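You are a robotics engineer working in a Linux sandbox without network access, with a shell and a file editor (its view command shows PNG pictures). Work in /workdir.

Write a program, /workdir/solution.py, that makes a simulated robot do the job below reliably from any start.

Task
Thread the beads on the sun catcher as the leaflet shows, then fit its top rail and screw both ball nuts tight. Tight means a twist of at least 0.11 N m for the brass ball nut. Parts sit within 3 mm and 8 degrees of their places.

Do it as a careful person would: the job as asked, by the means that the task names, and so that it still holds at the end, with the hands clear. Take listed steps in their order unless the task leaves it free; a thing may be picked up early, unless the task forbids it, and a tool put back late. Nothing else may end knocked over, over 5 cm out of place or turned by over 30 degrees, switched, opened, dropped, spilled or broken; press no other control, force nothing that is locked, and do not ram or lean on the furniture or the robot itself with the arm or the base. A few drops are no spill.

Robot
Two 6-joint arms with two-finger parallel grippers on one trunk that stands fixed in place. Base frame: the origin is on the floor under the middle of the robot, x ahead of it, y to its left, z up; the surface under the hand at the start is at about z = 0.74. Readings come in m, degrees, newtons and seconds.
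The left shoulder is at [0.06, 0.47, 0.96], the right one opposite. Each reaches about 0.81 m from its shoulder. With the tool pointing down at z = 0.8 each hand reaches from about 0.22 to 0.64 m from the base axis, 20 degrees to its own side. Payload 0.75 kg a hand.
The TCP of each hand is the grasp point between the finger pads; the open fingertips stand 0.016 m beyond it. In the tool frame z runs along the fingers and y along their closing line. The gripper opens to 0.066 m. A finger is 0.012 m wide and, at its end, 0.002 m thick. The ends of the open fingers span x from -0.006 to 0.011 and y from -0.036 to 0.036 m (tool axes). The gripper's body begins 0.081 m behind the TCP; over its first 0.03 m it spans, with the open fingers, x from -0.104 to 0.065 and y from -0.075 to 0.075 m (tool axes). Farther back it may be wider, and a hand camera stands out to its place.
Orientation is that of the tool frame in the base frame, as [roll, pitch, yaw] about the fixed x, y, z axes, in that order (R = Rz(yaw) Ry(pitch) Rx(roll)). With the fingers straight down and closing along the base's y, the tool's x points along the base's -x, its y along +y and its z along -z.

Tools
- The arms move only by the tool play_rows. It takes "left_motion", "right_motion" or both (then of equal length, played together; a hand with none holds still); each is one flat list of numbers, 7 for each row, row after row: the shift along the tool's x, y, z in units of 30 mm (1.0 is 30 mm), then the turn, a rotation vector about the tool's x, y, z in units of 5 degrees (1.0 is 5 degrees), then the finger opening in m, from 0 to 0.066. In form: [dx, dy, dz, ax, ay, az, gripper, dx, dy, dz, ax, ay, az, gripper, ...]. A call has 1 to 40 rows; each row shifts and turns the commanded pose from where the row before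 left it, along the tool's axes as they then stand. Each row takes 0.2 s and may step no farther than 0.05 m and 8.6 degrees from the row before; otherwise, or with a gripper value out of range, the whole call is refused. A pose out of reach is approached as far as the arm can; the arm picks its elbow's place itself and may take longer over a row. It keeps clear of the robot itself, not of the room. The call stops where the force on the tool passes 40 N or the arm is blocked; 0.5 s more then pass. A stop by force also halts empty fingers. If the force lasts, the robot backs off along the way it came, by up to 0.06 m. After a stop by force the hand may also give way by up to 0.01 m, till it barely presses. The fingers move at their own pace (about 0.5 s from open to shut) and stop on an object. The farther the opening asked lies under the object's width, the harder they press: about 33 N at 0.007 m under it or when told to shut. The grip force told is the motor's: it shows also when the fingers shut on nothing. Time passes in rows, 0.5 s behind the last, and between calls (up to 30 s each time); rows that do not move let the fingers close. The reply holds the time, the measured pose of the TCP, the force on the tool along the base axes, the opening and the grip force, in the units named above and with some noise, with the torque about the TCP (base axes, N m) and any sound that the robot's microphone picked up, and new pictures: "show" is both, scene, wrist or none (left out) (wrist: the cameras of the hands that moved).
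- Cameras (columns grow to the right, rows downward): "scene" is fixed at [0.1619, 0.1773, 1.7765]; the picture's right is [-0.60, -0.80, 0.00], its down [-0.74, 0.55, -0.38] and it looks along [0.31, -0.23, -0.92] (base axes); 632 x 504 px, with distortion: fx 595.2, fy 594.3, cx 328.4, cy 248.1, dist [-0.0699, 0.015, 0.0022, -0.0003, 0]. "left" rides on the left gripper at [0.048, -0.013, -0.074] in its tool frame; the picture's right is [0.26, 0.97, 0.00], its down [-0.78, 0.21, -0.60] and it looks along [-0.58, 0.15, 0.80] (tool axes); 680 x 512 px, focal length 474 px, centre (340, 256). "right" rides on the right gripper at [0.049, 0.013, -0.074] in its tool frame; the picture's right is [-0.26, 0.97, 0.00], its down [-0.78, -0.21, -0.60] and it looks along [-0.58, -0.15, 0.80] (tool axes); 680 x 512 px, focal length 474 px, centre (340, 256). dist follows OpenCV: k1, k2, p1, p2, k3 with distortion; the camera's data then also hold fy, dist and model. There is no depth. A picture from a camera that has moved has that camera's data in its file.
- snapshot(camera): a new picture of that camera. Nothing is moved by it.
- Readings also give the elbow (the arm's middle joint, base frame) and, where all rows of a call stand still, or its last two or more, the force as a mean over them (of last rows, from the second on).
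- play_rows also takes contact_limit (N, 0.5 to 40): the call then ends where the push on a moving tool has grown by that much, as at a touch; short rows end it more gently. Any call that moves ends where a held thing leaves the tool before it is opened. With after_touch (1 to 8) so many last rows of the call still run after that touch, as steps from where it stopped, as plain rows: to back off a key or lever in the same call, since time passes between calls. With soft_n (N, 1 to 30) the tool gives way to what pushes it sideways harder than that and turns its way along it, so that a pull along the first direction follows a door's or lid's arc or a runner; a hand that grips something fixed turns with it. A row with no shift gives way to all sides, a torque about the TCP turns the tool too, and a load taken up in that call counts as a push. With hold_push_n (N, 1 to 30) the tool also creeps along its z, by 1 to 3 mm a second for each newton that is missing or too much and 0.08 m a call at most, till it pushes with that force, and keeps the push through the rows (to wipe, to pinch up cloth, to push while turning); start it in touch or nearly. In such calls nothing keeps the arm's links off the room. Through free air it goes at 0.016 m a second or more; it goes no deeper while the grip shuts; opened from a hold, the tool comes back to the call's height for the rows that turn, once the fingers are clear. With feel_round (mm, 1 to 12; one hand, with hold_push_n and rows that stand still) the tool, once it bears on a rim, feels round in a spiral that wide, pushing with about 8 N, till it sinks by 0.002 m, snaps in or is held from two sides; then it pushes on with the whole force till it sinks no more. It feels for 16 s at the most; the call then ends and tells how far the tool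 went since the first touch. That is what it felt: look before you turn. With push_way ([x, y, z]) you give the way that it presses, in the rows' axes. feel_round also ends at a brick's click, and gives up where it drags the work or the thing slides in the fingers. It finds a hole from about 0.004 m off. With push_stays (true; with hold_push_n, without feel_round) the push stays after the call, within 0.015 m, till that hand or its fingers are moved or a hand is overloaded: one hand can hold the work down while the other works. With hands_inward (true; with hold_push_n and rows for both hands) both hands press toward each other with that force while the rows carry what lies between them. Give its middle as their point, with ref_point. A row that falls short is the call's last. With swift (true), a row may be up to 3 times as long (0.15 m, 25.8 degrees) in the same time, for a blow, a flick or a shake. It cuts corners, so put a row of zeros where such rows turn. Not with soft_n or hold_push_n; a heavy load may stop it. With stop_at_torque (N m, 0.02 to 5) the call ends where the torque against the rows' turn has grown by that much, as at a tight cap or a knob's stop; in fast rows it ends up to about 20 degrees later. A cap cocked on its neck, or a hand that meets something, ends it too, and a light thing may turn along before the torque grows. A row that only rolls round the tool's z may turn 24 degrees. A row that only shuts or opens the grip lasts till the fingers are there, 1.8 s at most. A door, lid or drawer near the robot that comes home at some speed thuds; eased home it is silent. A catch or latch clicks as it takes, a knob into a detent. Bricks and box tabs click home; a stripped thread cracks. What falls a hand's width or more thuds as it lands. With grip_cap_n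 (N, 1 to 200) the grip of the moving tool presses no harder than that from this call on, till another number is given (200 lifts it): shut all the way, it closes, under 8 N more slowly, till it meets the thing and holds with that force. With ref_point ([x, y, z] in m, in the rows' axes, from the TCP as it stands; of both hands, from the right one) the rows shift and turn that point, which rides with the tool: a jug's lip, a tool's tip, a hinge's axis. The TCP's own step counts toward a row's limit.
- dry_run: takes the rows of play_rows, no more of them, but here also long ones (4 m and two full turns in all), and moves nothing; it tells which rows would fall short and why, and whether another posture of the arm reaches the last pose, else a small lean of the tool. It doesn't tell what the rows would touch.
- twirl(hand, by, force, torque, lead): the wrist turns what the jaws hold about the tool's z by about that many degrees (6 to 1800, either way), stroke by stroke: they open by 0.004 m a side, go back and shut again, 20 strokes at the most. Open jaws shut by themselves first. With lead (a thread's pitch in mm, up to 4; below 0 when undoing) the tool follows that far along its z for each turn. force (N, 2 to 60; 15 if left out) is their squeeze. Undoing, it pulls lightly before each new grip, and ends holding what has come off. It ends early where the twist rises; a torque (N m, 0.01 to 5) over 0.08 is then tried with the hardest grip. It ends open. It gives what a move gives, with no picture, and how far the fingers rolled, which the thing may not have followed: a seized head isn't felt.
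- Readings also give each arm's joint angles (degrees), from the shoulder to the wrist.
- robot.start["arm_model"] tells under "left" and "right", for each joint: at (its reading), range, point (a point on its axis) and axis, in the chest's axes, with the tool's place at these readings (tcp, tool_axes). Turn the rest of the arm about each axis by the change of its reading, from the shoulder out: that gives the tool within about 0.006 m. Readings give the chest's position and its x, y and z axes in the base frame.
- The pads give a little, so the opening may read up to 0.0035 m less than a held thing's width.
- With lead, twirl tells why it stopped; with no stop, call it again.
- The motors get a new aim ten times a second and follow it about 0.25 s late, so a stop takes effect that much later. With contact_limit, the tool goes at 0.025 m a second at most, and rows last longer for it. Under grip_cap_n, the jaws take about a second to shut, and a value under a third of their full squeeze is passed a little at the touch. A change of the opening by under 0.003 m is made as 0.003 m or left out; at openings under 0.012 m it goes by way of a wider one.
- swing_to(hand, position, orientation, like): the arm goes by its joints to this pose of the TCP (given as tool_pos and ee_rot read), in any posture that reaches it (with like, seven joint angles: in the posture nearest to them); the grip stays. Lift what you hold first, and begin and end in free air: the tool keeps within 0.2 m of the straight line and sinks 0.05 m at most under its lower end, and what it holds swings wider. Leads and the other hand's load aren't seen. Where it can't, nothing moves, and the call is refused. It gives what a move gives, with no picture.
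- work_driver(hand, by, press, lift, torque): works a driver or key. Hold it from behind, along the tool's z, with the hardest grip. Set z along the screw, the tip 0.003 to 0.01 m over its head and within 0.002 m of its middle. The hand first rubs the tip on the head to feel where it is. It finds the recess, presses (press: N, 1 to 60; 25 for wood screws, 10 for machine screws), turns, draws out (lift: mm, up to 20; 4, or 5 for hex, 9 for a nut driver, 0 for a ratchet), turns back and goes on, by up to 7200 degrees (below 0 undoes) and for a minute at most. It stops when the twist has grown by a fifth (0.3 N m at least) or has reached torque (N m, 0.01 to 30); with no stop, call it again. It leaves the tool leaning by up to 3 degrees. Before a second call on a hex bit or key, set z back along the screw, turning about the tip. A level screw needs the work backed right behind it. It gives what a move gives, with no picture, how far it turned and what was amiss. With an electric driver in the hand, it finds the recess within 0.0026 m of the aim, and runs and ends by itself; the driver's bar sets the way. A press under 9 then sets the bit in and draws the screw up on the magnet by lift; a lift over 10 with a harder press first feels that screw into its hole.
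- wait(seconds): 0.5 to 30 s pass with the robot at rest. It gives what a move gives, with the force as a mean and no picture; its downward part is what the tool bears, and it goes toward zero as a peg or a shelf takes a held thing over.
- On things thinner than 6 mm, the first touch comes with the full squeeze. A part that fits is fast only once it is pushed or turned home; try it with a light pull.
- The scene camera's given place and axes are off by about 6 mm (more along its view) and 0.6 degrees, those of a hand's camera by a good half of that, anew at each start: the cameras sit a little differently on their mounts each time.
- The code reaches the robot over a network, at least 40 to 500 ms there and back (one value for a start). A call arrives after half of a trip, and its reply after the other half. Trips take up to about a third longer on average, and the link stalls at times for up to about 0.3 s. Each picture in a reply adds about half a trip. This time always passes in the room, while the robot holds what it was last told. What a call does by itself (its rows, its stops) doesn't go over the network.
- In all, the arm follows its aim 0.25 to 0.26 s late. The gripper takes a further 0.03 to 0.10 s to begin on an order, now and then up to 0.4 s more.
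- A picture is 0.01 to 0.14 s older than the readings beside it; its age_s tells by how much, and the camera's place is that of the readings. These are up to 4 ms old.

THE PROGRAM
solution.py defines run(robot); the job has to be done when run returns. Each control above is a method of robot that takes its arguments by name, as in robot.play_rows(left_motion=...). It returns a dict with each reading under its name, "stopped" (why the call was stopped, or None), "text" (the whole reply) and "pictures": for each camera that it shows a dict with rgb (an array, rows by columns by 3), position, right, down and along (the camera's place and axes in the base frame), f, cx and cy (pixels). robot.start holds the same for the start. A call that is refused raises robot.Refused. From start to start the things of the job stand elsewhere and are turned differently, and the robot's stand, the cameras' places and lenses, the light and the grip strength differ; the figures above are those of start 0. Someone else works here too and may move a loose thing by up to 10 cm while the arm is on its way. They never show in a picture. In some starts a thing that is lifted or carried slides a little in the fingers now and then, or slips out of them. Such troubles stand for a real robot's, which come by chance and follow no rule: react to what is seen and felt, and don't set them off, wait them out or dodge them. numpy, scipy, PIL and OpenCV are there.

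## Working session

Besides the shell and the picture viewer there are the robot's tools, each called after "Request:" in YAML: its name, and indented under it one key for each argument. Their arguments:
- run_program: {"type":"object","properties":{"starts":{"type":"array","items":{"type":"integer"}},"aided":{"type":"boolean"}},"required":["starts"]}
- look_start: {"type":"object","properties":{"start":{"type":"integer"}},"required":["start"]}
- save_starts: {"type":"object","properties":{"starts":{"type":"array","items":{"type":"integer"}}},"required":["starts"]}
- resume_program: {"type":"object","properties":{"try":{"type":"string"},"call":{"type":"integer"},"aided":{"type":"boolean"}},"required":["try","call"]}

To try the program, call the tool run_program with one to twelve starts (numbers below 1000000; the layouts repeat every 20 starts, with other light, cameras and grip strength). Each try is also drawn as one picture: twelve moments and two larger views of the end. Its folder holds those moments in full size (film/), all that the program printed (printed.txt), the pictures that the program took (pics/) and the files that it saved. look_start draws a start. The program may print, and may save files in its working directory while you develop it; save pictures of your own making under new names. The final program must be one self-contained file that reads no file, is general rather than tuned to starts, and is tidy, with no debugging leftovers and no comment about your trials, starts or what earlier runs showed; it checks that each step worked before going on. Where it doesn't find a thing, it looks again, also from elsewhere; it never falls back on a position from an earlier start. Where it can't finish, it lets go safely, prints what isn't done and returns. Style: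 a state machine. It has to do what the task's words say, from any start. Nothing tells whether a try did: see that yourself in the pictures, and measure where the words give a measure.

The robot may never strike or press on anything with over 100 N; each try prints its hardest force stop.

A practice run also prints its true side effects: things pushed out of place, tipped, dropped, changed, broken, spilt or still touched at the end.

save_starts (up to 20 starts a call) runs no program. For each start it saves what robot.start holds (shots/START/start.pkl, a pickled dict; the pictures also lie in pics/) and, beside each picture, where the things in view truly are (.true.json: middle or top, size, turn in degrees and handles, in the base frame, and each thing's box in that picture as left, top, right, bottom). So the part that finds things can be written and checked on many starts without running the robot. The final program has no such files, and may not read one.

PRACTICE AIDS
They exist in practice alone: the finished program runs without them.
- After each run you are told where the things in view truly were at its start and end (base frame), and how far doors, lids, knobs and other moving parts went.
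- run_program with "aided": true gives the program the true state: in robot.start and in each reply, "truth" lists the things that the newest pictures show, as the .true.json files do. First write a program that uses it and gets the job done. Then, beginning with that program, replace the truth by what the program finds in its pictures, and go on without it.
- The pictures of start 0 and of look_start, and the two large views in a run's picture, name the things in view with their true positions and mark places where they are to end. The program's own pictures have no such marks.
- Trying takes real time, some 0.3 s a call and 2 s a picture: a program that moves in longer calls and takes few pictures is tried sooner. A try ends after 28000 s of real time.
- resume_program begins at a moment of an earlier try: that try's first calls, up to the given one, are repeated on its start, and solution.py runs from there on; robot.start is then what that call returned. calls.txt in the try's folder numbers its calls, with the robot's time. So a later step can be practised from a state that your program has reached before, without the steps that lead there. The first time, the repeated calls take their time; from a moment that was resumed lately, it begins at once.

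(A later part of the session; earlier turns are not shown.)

```bash
cd /workdir && cat src/d_arm.py src/e_parts.py
```

```text
# -------------------------------------------------------------------- arms

class Link:
    """The robot and its newest reply."""

    def __init__(self, robot):
        self.robot, self.reply = robot, robot.start

    def call(self, control, **arguments):
        try:
            self.reply = getattr(self.robot, control)(**arguments)
        except self.robot.Refused as refusal:
            raise Trouble(f"{control} was refused: {refusal}") from refusal
        return self.reply


class Arm:
    """One arm, moved and read in true coordinates.

    errors holds what separates the readings from the truth: six joint offsets,
    the shoulder's shift, and the camera's turn and shift on its mount.
    sag is how far the joints rest from the command; a stop takes that into the command.
    snags holds the tool poses at which something has just failed.
    """

    ERROR_SPREAD = np.array([1.0, 0.4, 0.4, 2.5, 2.5, 2.0, 6, 6, 3, 0.5, 0.5, 0.5, 4, 4, 4])
    LOW = np.array([-110, -35, 33, -120, 14, -171])
    HIGH = np.array([110, 68, 150, 120, 121, 171])
    SAG = np.array([0, 0.6, 0.3, 0, 0.1, 0])
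    WIDE = 0.066
    REACH = 0.585
    TOUCH = 4.5  # Going down through free air, the force that is read stays under this.

    def __init__(self, link, side):
        self.link, self.side = link, side
        start = link.reply
        self.linkage = Linkage(start["arm_model"][side], np.array(start["chest position"]))
        self.errors = np.zeros(15)
        self.command, self.grip = self.reading, self.WIDE
        self.sag, self.offsets, self.snags = 0.0, [], []
        place = self.linkage.shoulder * [1, 0.88, 1] + [0.27, 0, 0.05]
        self.home = Pose(place, pointing(self.bearing(place)))
        picture = start["pictures"][side]
        axes = Rotation.from_matrix(np.c_[picture["right"], picture["down"], picture["along"]]).as_matrix()
        self.given_mount = self.reading.inverse() @ Pose(np.array(picture["position"]), axes)

    def read(self, name):
        return self.link.reply[f"{self.side}_{name}"]

    @property
    def reading(self):
        return Pose(np.array(self.read("tool_pos")), Rotation.from_euler("xyz", self.read("ee_rot"), True).as_matrix())

    @property
    def joints(self):
        return self.linkage.inverse(self.reading)

    @property
    def opening(self):
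        return self.read("opening")

    @property
    def load(self):
        """The upward force on the tool."""
        return self.read("contact_force")[2]

    @property
    def torque(self):
        """The torque against a clockwise roll of the tool while it points down."""
        return self.read("moment")[2]

    @property
    def tool(self):
        return self.tool_at(self.joints)

    @property
    def aim(self):
        """Where the tool should come to rest, unloaded, under the present command."""
        return self.tool_at(self.linkage.inverse(self.command) + self.sag)

    def tool_at(self, joints):
        return self.linkage.forward(joints + self.errors[:6]).shifted(self.errors[6:9] * MM)

    def joints_for(self, pose):
        return self.linkage.inverse(pose.shifted(-self.errors[6:9] * MM)) - self.errors[:6]

    def mount(self):
        return self.given_mount.nudged(self.errors[9:])

    def ease(self, pose):
        """How many degrees the nearest joint keeps from its limit; below 0 out of reach."""
        q = self.joints_for(pose)
        return min(np.min(q - self.LOW), np.min(self.HIGH - q))

    def bearing(self, point):
        return heading(point - self.linkage.shoulder)

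    def reachable(self, pose):
        """A pose, drawn in a little where the arm wouldn't reach it."""
        wrist = pose.backed(Linkage.HAND).p - self.linkage.shoulder - self.errors[6:9] * MM
        excess = length(wrist[:2]) - np.sqrt(self.REACH ** 2 - wrist[2] ** 2)
        return pose.shifted(-unit(wrist * [1, 1, 0]) * np.clip(excess, 0, 0.05))

    def above(self, pose):
        return self.reachable(pose.shifted(UP * max(SAFE - pose.p[2], 0)))

    def behind(self, pose):
        """The pose from which to look at what the fingers would hold at a pose."""
        return self.reachable(pose.backed(0.055))

    def aimed_at(self, point, azimuth, tilt, distance):
        """The tool pose from which the camera has a point in the clear part of its picture."""
        axes, mount = pointing(azimuth, tilt), self.mount()
        return Pose(point - axes @ (mount.p + unit(np.array([-0.46, 0, 0.89])) * distance), axes)

    def way(self, a, b, step):
        """Joint angles along the straight way from pose a to pose b."""
        qa, qb = self.joints_for(a), self.joints_for(b)
        twist = turn_of(b.R @ a.R.T)
        by_joints = length(twist) > 25
        angle = max(length(twist), by_joints * np.max(abs(qb - qa)[3:]))
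        count = int(np.ceil(max(length(b.p - a.p) / step, angle / min(7.0, 700 * step), 1e-6)))
        way = []
        for share in np.arange(1, count + 1) / count:
            between = qa + (qb - qa) * share
            axes = self.tool_at(between).R if by_joints else turn(twist * share) @ a.R
            q = self.joints_for(Pose(a.p + (b.p - a.p) * share, axes))
            way.append(q if q[2] > min(qa[2], qb[2], 26) - 1 else between)
        return way

    def rows_to(self, command):
        """Rows from the commanded pose to a new one."""
        twist = turn_of(self.command.R.T @ command.R)
        shift = command.p - self.command.p
        count = int(max(length(shift) / 0.049, length(twist) / 8.5)) + 1
        rows = [[*(shift / count @ self.command.R @ turn(twist * k / count) / 0.03), *(twist / count / 5), self.grip]
                for k in range(count)]
        self.command = command
        return rows

    def still(self, count):
        return [[0.0] * 6 + [self.grip]] * count

    def play(self, rows, **options):
        """Plays rows; returns why they stopped short, or None."""
        for first in range(0, len(rows), 40):
            motion = [float(value) for row in rows[first:first + 40] for value in row]
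            try:
                reply = self.link.call("play_rows", **{f"{self.side}_motion": motion}, **options)
            except Trouble:
                self.command, self.sag = self.reading, 0.0
                raise
            short = any("out of reach" in name for name in reply)
            if reply["stopped"] or short:
                self.command, self.sag = self.reading, 0.0
                return reply["stopped"] or "out of reach"
        return None

    def move(self, *poses, step=0.035, rest=1, grip=None, **options):
        """Goes straight from pose to pose, to within some millimetres; returns why it stopped short, or None."""
        self.grip, self.offsets = self.grip if grip is None else grip, []
        here, rows = self.aim, []
        for pose in poses:
            for q in self.way(here, pose, step):
                rows += self.rows_to(self.linkage.forward(q - self.sag))
            here = pose
            rows += self.still(rest if pose is poses[-1] else 1)
        return self.play(rows, **options)

    def go(self, *poses, **options):
        """A move that has to run to its end."""
        stopped = self.move(*poses, **options)
        if stopped:
            raise Trouble(f"the {self.side} arm stopped: {stopped}")

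    def shift(self, *ways, step=0.02, rest=0, **options):
        """Shifts the commanded pose without turning it; returns why it stopped short, or None."""
        rows = []
        for way in ways:
            count = int(length(way) / step) + 1
            for _ in range(count):
                rows += self.rows_to(self.command.shifted(way / count))
            rows += self.still(rest if way is ways[-1] else 1)
        return self.play(rows, **options)

    def hover(self, point, tolerance):
        """Brings the TCP over a point, and no more than 3 mm under or 1.3 mm over its height; returns whether it met something.

        The joints stick and slip, so small corrections are no use. The arm comes down again
        and again by the same way, each time aimed off by the mean of its offsets so far.
        """
        axes = turn_z(self.bearing(point))
        for attempt in range(18):
            leeway = tolerance * (1 + attempt / 18)
            miss = (self.tool.p - point) @ axes
            if self.offsets and length(miss[:2]) < leeway and miss[2] > -3 * MM:
                if miss[2] < 1.3 * MM:
                    break
                turning, ways = False, [-UP * miss[2]]
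            else:
                turning = not self.offsets or bool(abs(miss[1]) > 0.7 * leeway)
                if self.offsets:
                    offset = np.mean([offset for offset, _ in self.offsets[-4:]], axis=0)
                    offset[1] = np.mean([offset[1] for offset, turned in self.offsets if turned][-4:])
                else:
                    offset = (self.tool.p - self.command.p) @ axes - [0, 0, 4 * MM]
                run_up = axes @ [0, 12 * MM * turning, 20 * MM]
                way = ((point + UP * 0.7 * MM - self.command.p) @ axes - offset) * [1, turning, 1]
                ways = [axes @ way + run_up, -run_up]
            stopped = self.shift(*ways, step=0.012)
            if stopped:
                raise Trouble(f"the {self.side} arm stopped: {stopped}")
            if self.load > self.TOUCH:
                note("hover touch", attempt, (self.tool.p - point) @ axes / MM, self.load)  # DEV
                return True
            self.offsets.append(((self.tool.p - self.command.p) @ axes, turning))
        note("hover", attempt, miss / MM)  # DEV
        return False

    def sink(self, z, step=8 * MM, press=3.2):
        """Goes straight down to a height, unless the force grows by press on the way; returns whether it did."""
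        limit, budget = max(self.load, 1.0) + press, self.tool.p[2] - z + 25 * MM
        while self.tool.p[2] > z + 0.8 * MM:
            way = np.clip(self.tool.p[2] - z + 0.5 * MM, 2 * MM, step)
            budget -= way
            if budget < 0 or self.shift(-UP * way, step=0.004) or self.load > limit:
                return True
        return False

    def strain_to(self, z):
        """Goes straight up or down to a height under a load, which the soft joints take up only bit by bit."""
        sense = np.sign(z - self.tool.p[2])
        for _ in range(16):
            way = (z - self.tool.p[2]) * sense
            if way < MM or self.shift(UP * sense * np.clip(way, 4 * MM, 12 * MM), step=0.004):
                break

    def twist(self, turns):
        """Turns the commanded pose about the TCP by a vector in the base's axes."""
        return self.play(self.rows_to(Pose(self.command.p, turn(turns) @ self.command.R)))

    @property
    def rolled(self):
        """The last joint's angle, counted as a nut is tightened."""
        return self.linkage.sense * self.joints[5]

    def roll(self, angle, step=22, rest=1, **options):
        """Rolls the tool about its own axis; returns why it stopped short, or None."""
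        count = int(abs(angle) / step) + 1
        self.command = Pose(self.command.p, self.command.R @ turn_z(angle))
        return self.play([[0.0] * 5 + [angle / count / 5, self.grip]] * count + self.still(rest), **options)

    def swing_to(self, pose):
        """Goes by the joints; afterwards the commanded pose is known exactly."""
        command = self.linkage.forward(self.joints_for(pose))
        angles = Rotation.from_matrix(command.R).as_euler("xyz", True)
        reply = self.link.call("swing_to", hand=self.side, position=command.p.tolist(), orientation=angles.tolist())
        self.command, self.sag = (self.reading, 0.0) if reply["stopped"] else (command, self.SAG)

    def set_grip(self, opening, rest=3, **options):
        self.grip = opening
        return self.play(self.still(rest), **options)

    def look(self):
        """The picture that came with the last move, or else a new one."""
        if self.side not in (self.link.reply.get("pictures") or {}):
            self.play(self.still(1), show="wrist")
        return View(self, self.link.reply["pictures"][self.side])


class Calibration:
    """A Kalman filter over both arms' errors and the frame's place (x, y in mm) and yaw."""

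    PER_PICTURE = spread(0.06, 0.2)

    def __init__(self, arms):
        self.arms = arms
        self.place, self.shape = np.array([450.0, -70.0, 0.0]), FRAME
        self.reset()

    def reset(self):
        self.covariance = np.diag(np.r_[Arm.ERROR_SPREAD, Arm.ERROR_SPREAD, 200, 200, 30] ** 2)

    def refine(self, finger_views, frame_views):
        """Goes through all pictures once more, now from a nearly right state."""
        errors = np.concatenate([arm.errors / arm.ERROR_SPREAD ** 2 for arm in self.arms])
        self.reset()
        for view in finger_views:
            self.see_fingers(view)
        for view in frame_views:
            self.see_frame(view, (6, 4, 2.5, 2.5))
        self.shift(-self.covariance[:, :30] @ errors)

    @property
    def frame(self):
        return upright([*self.place[:2] * MM, TABLE], self.place[2])

    def put_frame(self, pose, shift, yaw):
        """Takes the frame to be at a new pose, known to so many mm and degrees."""
        self.place = np.r_[pose.p[:2] / MM, self.place[2] + wrap(heading(pose.R[:, 0]) - self.place[2], 180)]
        self.covariance[30:], self.covariance[:, 30:] = 0, 0
        self.loosen_frame(shift, yaw)

    def loosen_frame(self, shift, yaw):
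        self.covariance[30:, 30:] += np.diag(np.square([shift, shift, yaw]))

    def shift(self, change):
        for index, arm in enumerate(self.arms):
            arm.errors = arm.errors + change[15 * index:15 * index + 15]
        self.place = self.place + change[30:]

    def absorb(self, view, shape, pose_of, accept, reaches, start=None):
        """Fits a shape whose pose follows from the state, and updates the state if accept(fit)."""
        def seen():
            return (view.arm.tool_at(view.joints) @ view.arm.mount()).inverse() @ pose_of()

        view.locate()
        prior = view.camera @ seen()
        rates = np.zeros((6, 33))
        first = 15 * self.arms.index(view.arm)
        for index in [*range(first, first + 15), 30, 31, 32]:
            change = np.eye(33)[index] * 0.01
            self.shift(change)
            rates[:, index] = prior.step_to(view.camera @ seen()) / 0.01
            self.shift(-change)
        covariance = rates @ self.covariance @ rates.T + self.PER_PICTURE
        fit = fit_shape(view, shape, prior, covariance, reaches, start)
        if not accept(fit):
            return None
        stiffness = np.linalg.inv(covariance)
        gain = self.covariance @ rates.T
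        self.shift(gain @ stiffness @ prior.step_to(fit.pose))
        self.covariance -= gain @ (stiffness - stiffness @ np.linalg.solve(stiffness + fit.info, stiffness)) @ gain.T
        view.locate()
        return fit

    def see_fingers(self, view):
        """Ties the camera's mount to the fingertips; returns whether they were found."""
        shape = finger_shape(view.opening)
        view.locate()
        view.blocked[:] = 0
        edges = cv2.GaussianBlur(view.image, (0, 0), 2.5) @ np.float32(TONES["dark"])
        outline = outline_of(view, shape, view.tool, 6)
        shifts = np.array([(x, y, z) for x in range(-12, 13, 2) for y in range(-12, 13, 2) for z in range(-12, 13, 3)])
        shifts = shifts * MM @ view.camera.R.T
        pixels = view.project(view.tool.out(outline.points) + shifts[:, None])
        contrast = view.sample(edges, pixels - 4 * outline.normals) - view.sample(edges, pixels + 4 * outline.normals)
        start = view.tool.shifted(shifts[np.argmax(np.minimum(contrast, 50).sum(axis=1))])
        fit = self.absorb(view, shape, lambda: view.arm.tool_at(view.joints),
                          lambda fit: min(support(fit, 0), support(fit, 1)) > 0.6, (10, 6, 4, 2.5, 2.5), start)
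        return fit is not None

    def see_frame(self, view, reaches=(10, 6, 4, 2.5, 2.5), least=50, start=None):
        """Updates the state from the frame's picture; returns whether it was found."""
        def accept(fit):
            return support(fit, slice(1, None), least) > 0.55 and support(fit, least=least) > 0.55

        return self.absorb(view, self.shape, lambda: self.frame, accept, reaches, start) is not None

    def find_frame(self, view, moved):
        """Searches a whole picture for the frame, which has either moved or is where the other arm saw it."""
        place, covariance = self.place, self.covariance.copy()
        plan = Plan([view], TABLE + BASE[2] * MM, 5 * MM)
        boxes = plan.boxes(plan.walnut, np.array(BASE[:2]) * MM, np.arange(-90, 90, 4), 28 * MM, 5, 0.3)
        starts = [upright([*box.p[:2], TABLE], place[2] + wrap(heading(box.R[:, 0]) - place[2], 180)) for box in boxes]
        nearby = sorted(level_grid((-16, 17), (-16, 17), 0.0, 8).reshape(-1, 3), key=length)
        starts += [self.frame.nudged(np.r_[0, 0, yaw, shift]) for yaw in (0, -7, 7) for shift in nearby] * moved
        for start in starts:
            if moved:
                self.put_frame(start, 30, 8)
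            if self.see_frame(view, (24, 16, 12, 8, 6, 4, 2.5, 2.5), 80, start):
                return True
            self.place, self.covariance = place, covariance.copy()
        return False


# ------------------------------------------------------------------- parts

def balls_along(a, b, radius):
    """Balls (x, y, z, radius) that cover a stick from a to b."""
    count = int(length(np.subtract(b, a)) / max(radius, 3 * MM)) + 2
    return np.c_[np.linspace(a, b, count), np.full(count, radius)]


def placed(balls, pose):
    return np.c_[pose.out(balls[:, :3]), balls[:, 3]]


def frame_balls(rods=RODS):
    sticks = ([((-99, y, 11), (99, y, 11), 13) for y in (-24, 0, 24)]
              + [((x, 0, 22), (x, 0, ROD_TOP - 2), 2) for x in rods]
              + [((x, 0, 22), (x, 0, STUD_TOP - 4), 5) for x in POSTS])
    return np.vstack([balls_along(np.array(a) * MM, np.array(b) * MM, r * MM) for a, b, r in sticks])


def best_of(fits):
    """The best of some (fit, merit) pairs."""
    return max(fits, key=lambda pair: pair[1])


class Part:
    """A bead, a nut or the rail."""

    def __init__(self, kind, pose):
        self.kind, self.pose, self.shape = kind, pose, SHAPES[kind]
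        self.points = np.vstack([solid.points for solid in self.shape if not solid.mark])
        self.holes = np.array([solid.mark for solid in self.shape])
        self.width = 2 * self.points[:, 1].max()

    def __str__(self):
        return self.kind if self.kind in ("nut", "rail") else f"{self.kind} bead"

    def width_across(self, azimuth):
        """Its width for fingers that close at right angles to an azimuth."""
        return np.ptp(self.points @ self.pose.R.T @ turn_z(azimuth)[:, 1])

    @property
    def balls(self):
        if self.kind == "rail":
            return np.vstack([balls_along([-0.097, y, 0], [0.097, y, 0], 5.5 * MM) for y in (-6 * MM, 6 * MM)])
        if self.kind == "nut":
            return np.array([[0, 0, 3.5, 9.1], [0, 0, -6, 9.1]]) * MM
        return np.array([[0, 0, 0, self.width / 2]])

    @property
    def cover(self):
        """The part where it is, as a coarse solid that only hides other outlines."""
        points = self.points if self.kind == "rail" else self.points[::5]
        return Solid(self.pose.out(points * 1.04), (0, 0, 0), trust=np.inf)

    @property
    def stands(self):
        return self.kind == "rail" or angle_between(self.pose.axis, UP) < 20

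    def resting(self, point, axes, floor):
        """Its pose over a point when it rests on a floor with these axes."""
        return Pose(np.r_[point[:2], floor - np.min(self.points @ axes[2])], axes)

    def righted(self, pose):
        """The same pose, told with z upward where the part is alike both ways round."""
        flip = pose.axis[2] < 0 and self.kind != "nut"
        return Pose(pose.p, pose.R * [1, -1, -1]) if flip else pose

    def fit(self, view, prior, covariance, reaches=(12, 7, 4, 2.5, 2.5)):
        """A fit of the part and its merit; a hole counts more, as it tells most about the axis.

        A small part that looks a little larger than expected is not taken to be nearer.
        """
        doubt = np.r_[0, 0, 0, prior.p - view.camera.p] / MM * (0.003 if self.kind == "rail" else 0.025)
        wider = covariance + np.outer(doubt, doubt)
        fit = fit_shape(view, self.shape, prior, wider, reaches, gap=3.0)
        pose = prior.nudged(covariance @ np.linalg.solve(wider, prior.step_to(fit.pose)))
        return fit._replace(pose=pose), (1.5 * fit.found - 0.5 * fit.expected) @ (1 + self.holes)

    def best_fit(self, view, guesses, covariance):
        return best_of(self.fit(view, guess, covariance) for guess in guesses)

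    def centre_on_paint(self, view, floor):
        """The middle of the nearest patch of its colour, or its last place where glare leaves none."""
        x, y = self.pose.p[:2]
        plan = Plan([view], floor + 11 * MM, MM, (x - 0.035, x + 0.035), (y - 0.035, y + 0.035))
        density = plan.density("gold" if self.kind in ("nut", "yellow") else self.kind)
        nearness = np.exp(-0.5 * (length(plan.grid - self.pose.p) / 0.02) ** 2)
        best = np.unravel_index(np.argmax(density * nearness), density.shape)
        return plan.grid[best] if density[best] > 0.2 else self.pose.p

    def locate(self, view, floor):
        """Finds the part near its last place, however it lies on the floor; returns whether it is there."""
        if self.kind == "rail":
            axes = turn_z(heading(self.pose.R[:, 0]))
            guesses = [self.resting(self.pose.p + axes @ [x * MM, y * MM, 0], axes, floor + z * MM)
                       for x in (-5, 0, 5) for y in (-4, 0, 4) for z in (0, 5, 10)]
            self.pose = self.best_fit(view, guesses, spread((2, 3, 3), (4, 4, 3), axes))[0].pose
            return self.track(view, floor)
        middle = self.centre_on_paint(view, floor)
        leans, yaws = ((93, 166), range(0, 360, 20)) if self.kind == "nut" else ((56, 90, 124), range(0, 180, 30))
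        lies = [np.eye(3), turn_y(180), self.pose.R] + [turn_z(yaw) @ turn_y(lean) for lean in leans for yaw in yaws]
        guesses = [self.resting(middle, axes, floor) for axes in lies]
        ring = [turn_z(yaw) @ [MM, 0, 0] for yaw in range(0, 360, 60)]
        likely = [self.resting(self.pose.p, self.pose.R, floor)] + [guesses[0].shifted(3 * way) for way in ring]
        fits = [self.fit(view, guess, spread(10, (4, 4, 1))) for guess in guesses + likely]
        if support(best_of(fits)[0]) < 0.6:
            fits += [self.fit(view, guess.shifted(6 * way), spread(10, (4, 4, 1))) for guess in guesses for way in ring]
        least = best_of(fits)[1] - 20
        self.pose = best_of(self.settle(view, fit.pose, floor) for fit, merit in fits if merit > least)[0].pose
        return self.track(view, floor)

    def settle(self, view, pose, floor):
        """A fit and its merit from the nearest pose in which the part can rest on the floor.

        A rail that is well off the floor lies across something, and is left there.
        """
        axes, turns = pose.R, 6
        if angle_between(self.righted(pose).axis, UP) < 14:
            axes, turns = turn_z(heading(axes[:, 0])), (0.3, 0.3, 2)
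        rest = self.resting(pose.p, axes, floor)
        if self.kind == "rail" and not pose.is_near(rest, 4.5 * MM, 3):
            rest, turns = pose, 1
        return self.fit(view, rest, spread(turns, (2, 2, 0.7)), (8, 5, 3, 2.5))

    def track(self, view, floor):
        """Refines the pose of a part on the floor; returns whether it is still there."""
        fit, _ = self.settle(view, self.pose, floor)
        self.pose = self.righted(fit.pose)
        note("track", str(self), self.pose.p / MM, round(angle_between(self.pose.axis, UP)), fit.found, fit.expected, pose=self.pose, kind=self.kind)  # DEV
        return support(fit, least=60) > 0.35
```

```bash
cd /workdir && cat src/f_room.py src/g_plans.py
```

```text
# -------------------------------------------------------------------- room

def hand_pieces(opening):
    """The fingers, their knuckles, the camera and the gripper's body as convex pieces in the tool's axes."""
    knuckles = [slab((36, 44, 36), -64, 0) + [2 * MM, side * (opening / 2 + 26 * MM), 0] for side in (1, -1)]
    camera = slab((26, 60, 26), -80, 0) + [52 * MM, 0, 0]
    body = slab((169, 150, 150), -156, 0) - [19.5 * MM, 0, 0]
    return [finger.points for finger in finger_shape(opening, -50)] + knuckles + [camera, body]


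@lru_cache(maxsize=None)
def hand_faces(opening):
    """The hand's corners and its pieces' face planes, with the room that the bulky pieces should keep."""
    hulls = [ConvexHull(piece) for piece in hand_pieces(opening)]
    extra = [0, 0, 4 * MM, 4 * MM, 4 * MM, 6 * MM]
    corners = np.vstack([np.c_[hull.points[hull.vertices], [room] * len(hull.vertices)] for hull, room in zip(hulls, extra)])
    return corners, [np.unique(hull.equations.round(6), axis=0) - [0, 0, 0, room] for hull, room in zip(hulls, extra)]


def clearance(tool, opening, balls):
    """How far a hand stays from some balls; its fingertips may come close to the table."""
    corners, pieces = hand_faces(round(opening, 3))
    local = tool.into(balls[:, :3])
    near = np.all((local > corners[:, :3].min(axis=0) - 0.04) & (local < corners[:, :3].max(axis=0) + 0.04), axis=1)
    local, radii = local[near], balls[near, 3]
    gaps = [np.min(np.max(local @ faces[:, :3].T + faces[:, 3], axis=1) - radii, initial=1.0) for faces in pieces]
    bulky = corners[corners[:, 3] > 0]
    return min(*gaps, np.min(tool.out(bulky[:, :3])[:, 2] - bulky[:, 3]) - FELT)


def painted_parts(plan, least):
    """The beads and nuts in a plan, as patches of their paints with at least this density."""
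    paints, parts = list(Plan.PAINTS), []
    density = np.array([plan.density(paint) for paint in paints])
    while density.max() > least:
        k, i, j = np.unravel_index(np.argmax(density), density.shape)
        away = length(plan.grid - plan.grid[i, j])
        kind = paints[k]
        if kind == "gold":
            kind = "nut" if np.median(plan.hue[plan.painted(kind) & (away < 10 * MM)]) < 41 else "yellow"
        parts.append(Part(kind, upright(plan.grid[i, j])))
        density[:, away < 17 * MM] = 0
        density[k, away < 20 * MM] = 0
    return parts


class Room:
    """What is known of the things on the table."""

    TRAYS = ((0.168, 0.22), (0.24, 0.24))
    LEAFLET = (0.42, 0.32, 67)
    STAND = ((0.14, 0.82), (0.172, 0.82), (0.172, 0.785))  # x and z just inside the robot's own stand

    def __init__(self, calibration):
        self.calibration = calibration
        self.loose, self.mounted = [], []
        self.trays, self.leaflet, self.near_edge, self.fixtures = [], None, None, None

    @property
    def frame(self):
        return self.calibration.frame

    @property
    def portable(self):
        """Whether the top of the middle rod is still free to carry the frame by."""
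        return not any(part.pose.p[0] == 0 and part.pose.p[2] > (ROD_HOLD - BEAD) * MM for part in self.mounted)

    def mount(self, part, step):
        """Notes a part as sitting on the frame, in whose axes its pose is then told."""
        part.pose = upright([step.x * MM, 0, step.z * MM])
        self.mounted = [other for other in self.mounted if other is not part] + [part]
        self.calibration.shape = self.frame_shape(self.mounted)

    @staticmethod
    def frame_shape(parts):
        studs = FRAME[-2:]
        if any(part.kind == "rail" for part in parts):
            bare = [x for x in POSTS if not any(part.kind == "nut" and part.pose.p[0] * x > 0 for part in parts)]
            studs = [stud_shape(x, RAIL_TOP, "light")._replace(mark=True) for x in bare]
        return FRAME[:-2] + studs + [part.cover for part in parts]

    def floor(self, point):
        """The height of what lies under a point: the frame's base, a tray's felt or the table."""
        tops = [(self.frame, np.array(BASE[:2]) * MM, TABLE + BASE[2] * MM)] + [(*tray, FELT) for tray in self.trays]
        return max([z for pose, size, z in tops if np.all(2 * abs(pose.into(point)[:2]) < size)], default=TABLE)

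    def carried(self, part, frame):
        """Where a loose part would be with the frame at another place: on its base, it rides along."""
        return frame @ self.frame.inverse() @ part.pose if part.pose.p[2] > TABLE + BASE[2] * MM else part.pose

    def balls(self, without=None, frame=None, rods=RODS):
        """Everything on the table but one part, as balls."""
        frame = frame or self.frame
        return np.vstack([self.fixtures, placed(frame_balls(rods), frame)]
                         + [placed(part.balls, frame @ part.pose) for part in self.mounted if part is not without]
                         + [placed(part.balls, self.carried(part, frame)) for part in self.loose if part is not without])

    def free_spots(self, arm, part):
        """Places for a part, on the table or in a tray, with room around them; the handiest for this arm first."""
        spots = level_grid((self.near_edge + 0.06, 0.6), (-0.5, 0.4), TABLE + 15 * MM, 0.015).reshape(-1, 3)
        balls = self.balls(part)
        room = np.min(cdist(spots, balls[:, :3]) - balls[:, 3], axis=1)
        reach = length((spots - arm.linkage.shoulder)[:, :2])
        cost = length(spots - part.pose.p) + 2 * abs(reach - 0.4) - 4 * np.minimum(room, 0.05)
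        return [spots[k] for k in np.argsort(cost) if room[k] > 0.028 and 0.27 < reach[k] < 0.54]

    def hide_frame(self, view, base=True):
        for solid in self.calibration.shape[0 if base else 1:]:
            view.block(self.frame.out(solid.points), 4)

    def hide_leaflet(self, view):
        width, height, slope = self.LEAFLET
        top = height * np.array([np.cos(np.radians(slope)), 0, np.sin(np.radians(slope))])
        view.block(self.leaflet.out([np.add(corner, [0, side * width / 2, 0])
                                     for corner in ([0, 0, 0], top, [0.2, 0, 0]) for side in (1, -1)]))

    def find_fixtures(self, views):
        """Finds both trays, the leaflet and the table's near edge; changes nothing unless they all show."""
        plan = Plan(views, TABLE + 6 * MM)
        pale = (plan.g > 1.035 * plan.r) & (plan.g > 0.6)
        y = plan.grid[..., 1] - self.frame.p[1]
        trays = [(tray, size) for size, side in zip(self.TRAYS, (1, -1))
                 for tray in plan.boxes(pale & (y * side > 0), np.subtract(size, 0.02), np.r_[-15:16, 75:106], 20 * MM)]
        printed = (plan.b > 1.1 * plan.r) | plan.walnut
        behind = plan.grid[..., 0] > max([tray.p[0] + size[0] / 2 for tray, size in trays], default=0) - 0.04
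        width, height, slope = self.LEAFLET
        strips = plan.boxes(printed & behind, (0.05, width), np.r_[-16:17], 30 * MM)
        if len(trays) < 2 or not strips:
            return
        bright = plan.share(plan.g > 0.7)[:, abs(y[0]) < 0.35].sum(axis=1)
        rows = plan.grid[:, 0, 0]
        off_table = (bright < 0.5 * plan.seen[:, abs(y[0]) < 0.35].sum(axis=1) + 10) & (rows < self.frame.p[0])
        self.near_edge = np.max(rows[off_table], initial=rows[0])
        self.trays, self.leaflet = trays, Pose(strips[0].out([-0.025, 0, -6 * MM]), strips[0].R)
        sticks = [([x, -0.6, z], [x, 0.6, z], 0.025) for x, z in self.STAND]
        for tray, size in trays:
            corners = tray.out((np.r_[size, 0] / 2 - [4 * MM, 4 * MM, MM]) * [[1, 1, 1], [1, -1, 1], [-1, -1, 1], [-1, 1, 1]])
            sticks += [(a, b, 5 * MM) for a, b in zip(corners, np.roll(corners, 1, axis=0))]
        for up in np.arange(0, height, 12 * MM):
            middle = turn_y(-slope) @ [up, 0, -10 * MM]
            sticks.append((*self.leaflet.out([middle + [0, side * width / 2, 0] for side in (1, -1)]), 14 * MM))
        self.fixtures = np.vstack([balls_along(*stick) for stick in sticks])

    def survey(self, views, least=0.3):
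        """Replaces what is known of the loose parts wherever these views show the table."""
        for view in views:
            self.hide_frame(view)
        self.find_fixtures(views)
        if not self.trays:
            raise Trouble("the trays or the leaflet aren't to be seen")
        for view in views:
            self.hide_leaflet(view)
        plan = Plan(views, TABLE + 13 * MM, x_range=(self.near_edge, 0.78))
        found = painted_parts(plan, least)
        if not any(part.kind == "rail" for part in self.mounted):
            rails = plan.boxes(plan.walnut, np.array(RAIL[:2]) * MM, np.arange(-90, 90, 2), 10 * MM)
            found += [Part("rail", pose) for pose in rails]
        shown = plan.grid[plan.seen]
        self.loose = found + [part for part in self.loose if length(shown - part.pose.p).min() > 12 * MM]

    def search_base(self, views, kinds):
        """Adds the parts of some kinds that lie on the frame's base or close beside it."""
        x, y = self.frame.p[:2]
        for on_base in (True, False):
            for view in views:
                self.hide_frame(view, not on_base)
            height = TABLE + (11 + BASE[2] * on_base) * MM
            plan = Plan(views, height, x_range=(x - 0.15, x + 0.15), y_range=(y - 0.15, y + 0.15))
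            self.loose += [part for part in painted_parts(plan, 0.25)
                           if part.kind in kinds and (self.floor(part.pose.p) > FELT) == on_base
                           and all(length((part.pose.p - other.pose.p)[:2]) > 18 * MM for other in self.loose)]


# ------------------------------------------------------------------- plans

PAD = np.array([3.6, 0, 10]) * MM  # The middle of the finger pads, in the tool's axes.
TIPS = np.array([3.6, 0, 12.5]) * MM  # A shallow hold, which keeps the fingers over a tray's rim.
NUT_HOLD = np.array([0.6, 0, 8.5]) * MM  # A nut is held close to the tool's axis.
TURN_HOLD = np.array([0.0, 0, 8.5]) * MM  # Turned right on that axis, it doesn't drag the frame along.
COLLAR_HOLD = np.array([2.8, 0, 5.0]) * MM  # With the fingertips on its collar's flats, a nut takes most twist.
PLUMB = -26  # At this tilt the camera looks straight down on what the pads hold.
AWAY = upright([0, 0, 0])  # A place where the frame is in nobody's way.


class Grip(namedtuple("Grip", "azimuth tilt opening hold", defaults=(PAD,))):
    """A way to hold a thing: the tool's direction, the opening before it shuts, and the held point in its axes."""

    @property
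    def axes(self):
        return pointing(self.azimuth, self.tilt)

    def at(self, point):
        return Pose(point - self.axes @ self.hold, self.axes)


def cheapest(options, extra=lambda option: 0.0):
    """The best of some (cost, option) pairs, where an extra cost is slow to reckon; (inf, None) if none will do."""
    best = np.inf, None
    for cost, option in sorted(options, key=lambda pair: pair[0]):
        if cost >= best[0]:
            break
        cost += extra(option)
        if cost < best[0]:
            best = cost, option
    return best


def strain(arm, poses, opening, balls):
    """A cost for a stretched arm and for little room around the hand; infinite where it won't do."""
    ease = gap = np.inf
    for pose in poses:
        ease = min(ease, arm.ease(pose))
        if ease < 2:
            return np.inf
    for pose in poses:
        gap = min(gap, clearance(pose, opening, balls))
        if gap < 0.5 * MM:
            return np.inf
    return 3 * max(0, 5 - gap / MM) ** 2 + max(0, 8 - ease) ** 2 + max(0, 62 - arm.joints_for(poses[0])[2]) / 2


def grip_strain(arm, grip, point, balls):
    """The strain of coming to a point with a grip, and of leaving upward."""
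    pose = grip.at(point)
    back = arm.behind(pose)
    way = [pose, back, arm.above(back), arm.above(pose), arm.reachable(pose.shifted(UP * 0.04)),
           arm.reachable(back.shifted(UP * 0.04))]
    snags = [snag for snag in arm.snags if length(snag.p - pose.p) < 0.03]
    alike = sum(60 * pose.is_near(snag, 0.03, 17) + 25 * (abs(pose.R[:, 1] @ snag.R[:, 1]) > 0.93) for snag in snags)
    return strain(arm, way, grip.opening, balls) + alike


def best_grip(arm, point, width, tilt, balls, hold=PAD, azimuths=None):
    """The best grip at one tilt for a thing of this width, from any side or from the given ones."""
    bearing = arm.bearing(point)
    azimuths = bearing + np.arange(-160, 161, 10) if azimuths is None else azimuths
    grips = [(abs(wrap(azimuth - bearing)) / 15 + cost, Grip(azimuth, tilt, width + spare * MM, hold))
             for azimuth in azimuths for spare, cost in ((14, 0), (9, 12), (6, 40))]

    def effort(grip):
        cost = grip_strain(arm, grip, point, balls)
        closing = (clearance(grip.at(point), opening, balls) for opening in np.linspace(grip.opening, width, 4)[1:])
        return cost if cost < np.inf and min(closing) > 0 else np.inf

    return cheapest(grips, effort)


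def frame_path(start, goal):
    """Poses from one place of the frame to another; it begins to turn once it is under way."""
    yaw = heading(start.R[:, 0])
    change = wrap(heading(goal.R[:, 0]) - yaw)
    count = int(max(length(goal.p - start.p) / 0.03, abs(change) / 10)) + 2
    return [upright(start.p + (goal.p - start.p) * share, yaw + change * max(0, (share - 0.25) / 0.75))
            for share in np.arange(1, count + 1) / count]


def base_gap(middles, yaw, balls):
    """How far the frame's base stays from some balls, seen from above, for one or more places."""
    offsets = (balls[:, :3] - np.reshape(middles, (-1, 1, 3))) @ turn_z(yaw)
    return np.min(length(np.maximum(abs(offsets[..., :2]) - np.array(BASE[:2]) * MM / 2, 0)) - balls[:, 3], axis=1)


Turn = namedtuple("Turn", "grip spot axes")
Carry = namedtuple("Carry", "arm grip goal lift")


class Planner:
    """Chooses grips and places. Each method returns (cost, choice), or (inf, None)."""

    def __init__(self, room, arms):
        self.room, self.arms = room, arms
        self.left, self.right = arms

    def handling(self, arm, part, step):
        """The cost of using an arm and a part for a step, also where the part would first have to be moved."""
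        cost = self.mounting(arm, part, step)[0]
        if cost < np.inf:
            return np.clip(cost - 30, 0, 300)
        beyond = length((part.pose.p - arm.linkage.shoulder)[:2]) > 0.68
        return 300 + min(self.any_grip(arm, part)[0], 300) + 1000 * beyond

    def any_grip(self, arm, part, balls=None, tilts=(20, 30, 10, 0, 40, -15, 48, -28, 62)):
        """Some grip by which an arm can look at a part and take it."""
        balls = self.room.balls(part) if balls is None else balls
        for rank, tilt in enumerate(tilts):
            cost, grip = best_grip(arm, part.pose.p, part.width, tilt, balls)
            if grip:
                return cost + 5 * rank, grip
        return np.inf, None

    def threading(self, arm, bead, x):
        """The grips, at one tilt, to take a standing bead and to bring it to the rod at x.

        The camera is unsure of a bead's distance, which does no harm where it looks straight down the hole.
        """
        tip = self.room.frame.out([x * MM, 0, ROD_TOP * MM])
        at_bead, at_rod = self.room.balls(bead), self.room.balls(rods=[rod for rod in RODS if rod != x])
        options = []
        for tilt in sorted(range(-40, 41, 5), key=lambda tilt: abs(tilt - PLUMB)):
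            if 1.5 * abs(tilt - PLUMB) > cheapest(options)[0]:
                break
            cost, over_rod = best_grip(arm, tip + UP * 5 * MM, bead.width, tilt, at_rod)
            if over_rod:
                more, grip = best_grip(arm, bead.pose.p, bead.width, tilt, at_bead)
                options.append((cost + more + 1.5 * abs(tilt - PLUMB), (grip, over_rod)))
        return cheapest(options)

    def railing(self, arm, rail):
        """The grips, at one tilt, to take the rail by its middle and to bring it over the frame."""
        frame, balls, options = self.room.frame, self.room.balls(rail), []
        for tilt in (0, 10, -10, 20, -20):
            (cost, grip), (more, over_frame) = (
                best_grip(arm, point, rail.width, tilt, near, TIPS, heading(pose.R[:, 0]) + np.array([0, 180]))
                for point, pose, near in ((rail.pose.p, rail.pose, balls),
                                          (frame.out([0, 0, STUD_TOP * MM]), frame, self.room.balls(rail, rods=()))))
            options.append((cost + more + abs(tilt), (grip, over_frame)))
        return cheapest(options)

    def screwing(self, arm, nut, x):
        """Upright grips with the nut on the tool's axis, so that rolling the tool turns it."""
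        hold, top = NUT_HOLD, self.room.frame.out([x * MM, 0, (STUD_TOP + NUT / 2) * MM])
        cost, grip = best_grip(arm, nut.pose.p, nut.width, 0, self.room.balls(nut), hold)
        wound_back = arm.bearing(top) + np.array([140, 110, 80])
        more, over_stud = best_grip(arm, top, nut.width, 0, self.room.balls(nut), hold, wound_back)
        return cheapest([(cost + more, (grip, over_stud))])

    def mounting(self, arm, part, step):
        """The grips to take a standing part and to bring it to its place."""
        if part.kind == "rail":
            return self.railing(arm, part)
        return (self.screwing if part.kind == "nut" else self.threading)(arm, part, step.x)

    def setting_down(self, arm, part, tilt, rise, azimuths=None):
        """A free spot, and tool axes at a tilt, to set a part down whose middle ends rise above the floor."""
        balls = self.room.balls(part)
        options = []
        for rank, spot in enumerate(self.room.free_spots(arm, part)[:60]):
            if rank > cheapest(options)[0]:
                break
            point = np.r_[spot[:2], self.room.floor(spot) + rise]
            cost, grip = best_grip(arm, point, part.width, tilt, balls, azimuths=azimuths)
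            options += [(cost + rank, (point, grip.axes))] if grip else []
        return cheapest(options)

    def standing_up(self, arm, part):
        """Takes a lying part at one tilt and sets it down at another, so that it stands.

        A nut that is upside down is laid on its side.
        """
        balls, rise = self.room.balls(part), part.points[:, 2].max()
        places = {}

        def place(tilt):
            if tilt not in places:
                places[tilt] = self.setting_down(arm, part, tilt, rise)
            return places[tilt]

        options = []
        for axis in (part.pose.axis, -part.pose.axis)[:1 if part.kind == "nut" else 2]:
            lean, asides = angle_between(axis, UP), (0, -8, 8)
            if part.kind == "nut" and lean > 135:
                lean, asides = 60, range(0, 360, 20)
            for first in (-32, -25, -15, 0, 15, 30, 40, 48):
                for sense in (1, -1):
                    last = int(np.clip(5 * round((first + sense * lean) / 5), -32, 50))
                    left = abs(lean - abs(last - first))
                    if left < 23:
                        cost = left + 3 * max(left - 17, 0) + max(abs(first - 9), abs(last - 9)) / 4
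                        options.append((cost, (first, last, heading(axis * sense) + np.array(asides))))
        best = np.inf, None
        for cost, (first, last, azimuths) in sorted(options, key=lambda pair: pair[0]):
            for rank, azimuth in enumerate(azimuths):
                more, grip = best_grip(arm, part.pose.p, part.width, first, balls, azimuths=[azimuth])
                total = cost + more + 15 * (rank > 0)
                if total < best[0] and total + place(last)[0] < best[0]:
                    best = total + place(last)[0], Turn(grip, *place(last)[1])
        return best

    def moving(self, arm, part, handy):
        """Takes a part as it lies and sets it down, turned about the upright, where handy(part) costs least."""
        balls, pose = self.room.balls(part), part.pose
        lengthwise, ways = heading(pose.R[:, 0 if part.kind == "rail" else 2]), []
        for azimuth in lengthwise + np.arange(0, 360, 15):
            width = part.width_across(azimuth)
            askew = 0 if part.stands else 40 * abs(np.sin(np.radians(azimuth - lengthwise)))
            ways += [(askew + abs(tilt - 10) / 4 + cost, (width, tilt, balls, hold, [azimuth]))
                     for tilt in range(-28, 63, 5) for hold, cost in ((PAD, 0), (TIPS, 30)) if width < 0.04]
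        _, way = cheapest(ways, lambda way: best_grip(arm, pose.p, *way)[0])
        if not way:
            return np.inf, None
        grip, options = best_grip(arm, pose.p, *way)[1], []
        for spot in self.room.free_spots(arm, part)[:400 if part.kind == "rail" else 40:4]:
            for azimuth in arm.bearing(spot) + np.arange(-150, 151, 30):
                turned = grip._replace(azimuth=azimuth, tilt=min(grip.tilt, 45))
                there = part.resting(spot, turned.axes @ grip.axes.T @ pose.R, self.room.floor(spot))
                fits = np.min(cdist(there.out(part.balls[:, :3]), balls[:, :3]) - balls[:, 3]) > 12 * MM
                if fits and grip_strain(arm, turned, there.p, balls) < 30:
                    part.pose = there
                    options.append((handy(part)[0], Turn(grip, there.p, turned.axes)))
                    part.pose = pose
            if cheapest(options)[0] < 60:
                break
        return cheapest(options)

    def reach_cost(self, middles, yaw):
        """How badly the arms have to stretch to work on the frame at some places."""
        def farthest(arm, xs):
            spots = np.reshape(middles, (-1, 1, 3)) + np.outer(xs, turn_z(yaw)[:, 0]) * MM
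            return length((spots - arm.linkage.shoulder)[..., :2]).max(axis=1) / MM

        posts, rods = farthest(self.right, POSTS), farthest(self.left, RODS)
        cost = np.maximum(posts - 505, 0) ** 2 / 40 + np.maximum(rods - 640, 0) ** 2 / 50
        return np.where((posts < 562) & (rods < 700), cost, np.inf)

    def crowding(self, frame):
        """How much harder the loose parts are to take with the frame at a place than without it."""
        def effort(part, pose, frame):
            arms, balls = [self.right] if part.kind == "nut" else self.arms, self.room.balls(part, frame)
            return min(150, *(self.any_grip(arm, Part(part.kind, pose), balls)[0] / 3 for arm in arms))

        parts = [(part, self.room.carried(part, frame)) for part in self.room.loose if part.kind != "rail"]
        return sum(effort(part, pose, frame) - effort(part, part.pose, AWAY)
                   for part, pose in parts if length(pose.p - frame.p) < 0.2)

    def carrying(self, goal):
        """The arm, grip and lift to carry the frame to a goal."""
        start, others = self.room.frame, self.room.balls(frame=AWAY)
        path = frame_path(start, goal)
        low, high = others[abs(others[:, 2] - TABLE) < 0.045], others[others[:, 2] > TABLE + 0.03]
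        gaps = [min(base_gap(pose.p, heading(pose.R[:, 0]), balls)[0] for pose in path) for balls in (low, high)]
        if gaps[1] < 8 * MM:
            return np.inf, None
        lift = 0.016 if gaps[0] > 8 * MM else 0.042
        point, balls = start.p + UP * ROD_HOLD * MM, self.room.balls(rods=(RODS[0], RODS[2]))
        change = wrap(heading(goal.R[:, 0]) - heading(start.R[:, 0]))

        def effort(choice):
            arm, grip = choice
            way = [(pose @ start.inverse() @ grip.at(point)).shifted(UP * (lift + 0.035)) for pose in path]
            return grip_strain(arm, grip, point, balls) + strain(arm, way, 0.0, others)

        choices = [(abs(tilt - 20) / 3 + max(abs(twist), abs(end)) / 5, (arm, Grip(arm.bearing(point) + twist, tilt, 0.022)))
                   for arm in self.arms for tilt in range(0, 46, 5) for twist in range(-100, 101, 10)
                   for end in [wrap(arm.bearing(point) + twist + change - arm.bearing(goal.p))]]
        cost, choice = cheapest(choices, effort)
        return (cost + 20 * (lift > 0.02), Carry(*choice, goal, lift)) if choice else (np.inf, None)

    def frame_place(self):
        """A way to carry the frame to a free place where both arms can work on it."""
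        start, others = self.room.frame, self.room.balls(frame=AWAY)
        others = others[(abs(others[:, 2] - TABLE) < 0.04) & (abs(others[:, 1] + 0.06) < 0.3)]
        grid = level_grid((0.26, 0.5), (-0.2, 0.06), TABLE, 5 * MM).reshape(-1, 3)
        places = []
        for change in range(-110, 111, 5):
            yaw = heading(start.R[:, 0]) + change
            margins = grid[:, 0] - abs(turn_z(yaw)[0, :2]) @ BASE[:2] * MM / 2 - self.room.near_edge
            middles = grid[(self.reach_cost(grid, yaw) < np.inf) & (margins > 5 * MM)]
            margins = margins[(self.reach_cost(grid, yaw) < np.inf) & (margins > 5 * MM)]
            gaps = base_gap(middles, yaw, others)
            costs = (self.reach_cost(middles, yaw) + np.maximum(30 - gaps / MM, 0) ** 2 / 8 + abs(change) / 6
                     + np.maximum(35 - margins / MM, 0) ** 2 / 25 + 60 * length(middles - start.p))
            places += [(cost, middle, yaw) for cost, middle, gap in zip(costs, middles, gaps) if gap > 10 * MM]
        tried, best = [], (np.inf, None)
        for cost, middle, yaw in sorted(places, key=lambda place: place[0]):
            if len(tried) == 60 or cost >= best[0]:
                break
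            if all(length(middle - other) / 0.02 + abs(yaw - turned) / 20 > 1 for other, turned in tried):
                tried.append((middle, yaw))
                more, carry = self.carrying(upright(middle, yaw))
                if cost + more < best[0]:
                    best = cheapest([best, (cost + more + self.crowding(carry.goal), carry)])
        return best
```

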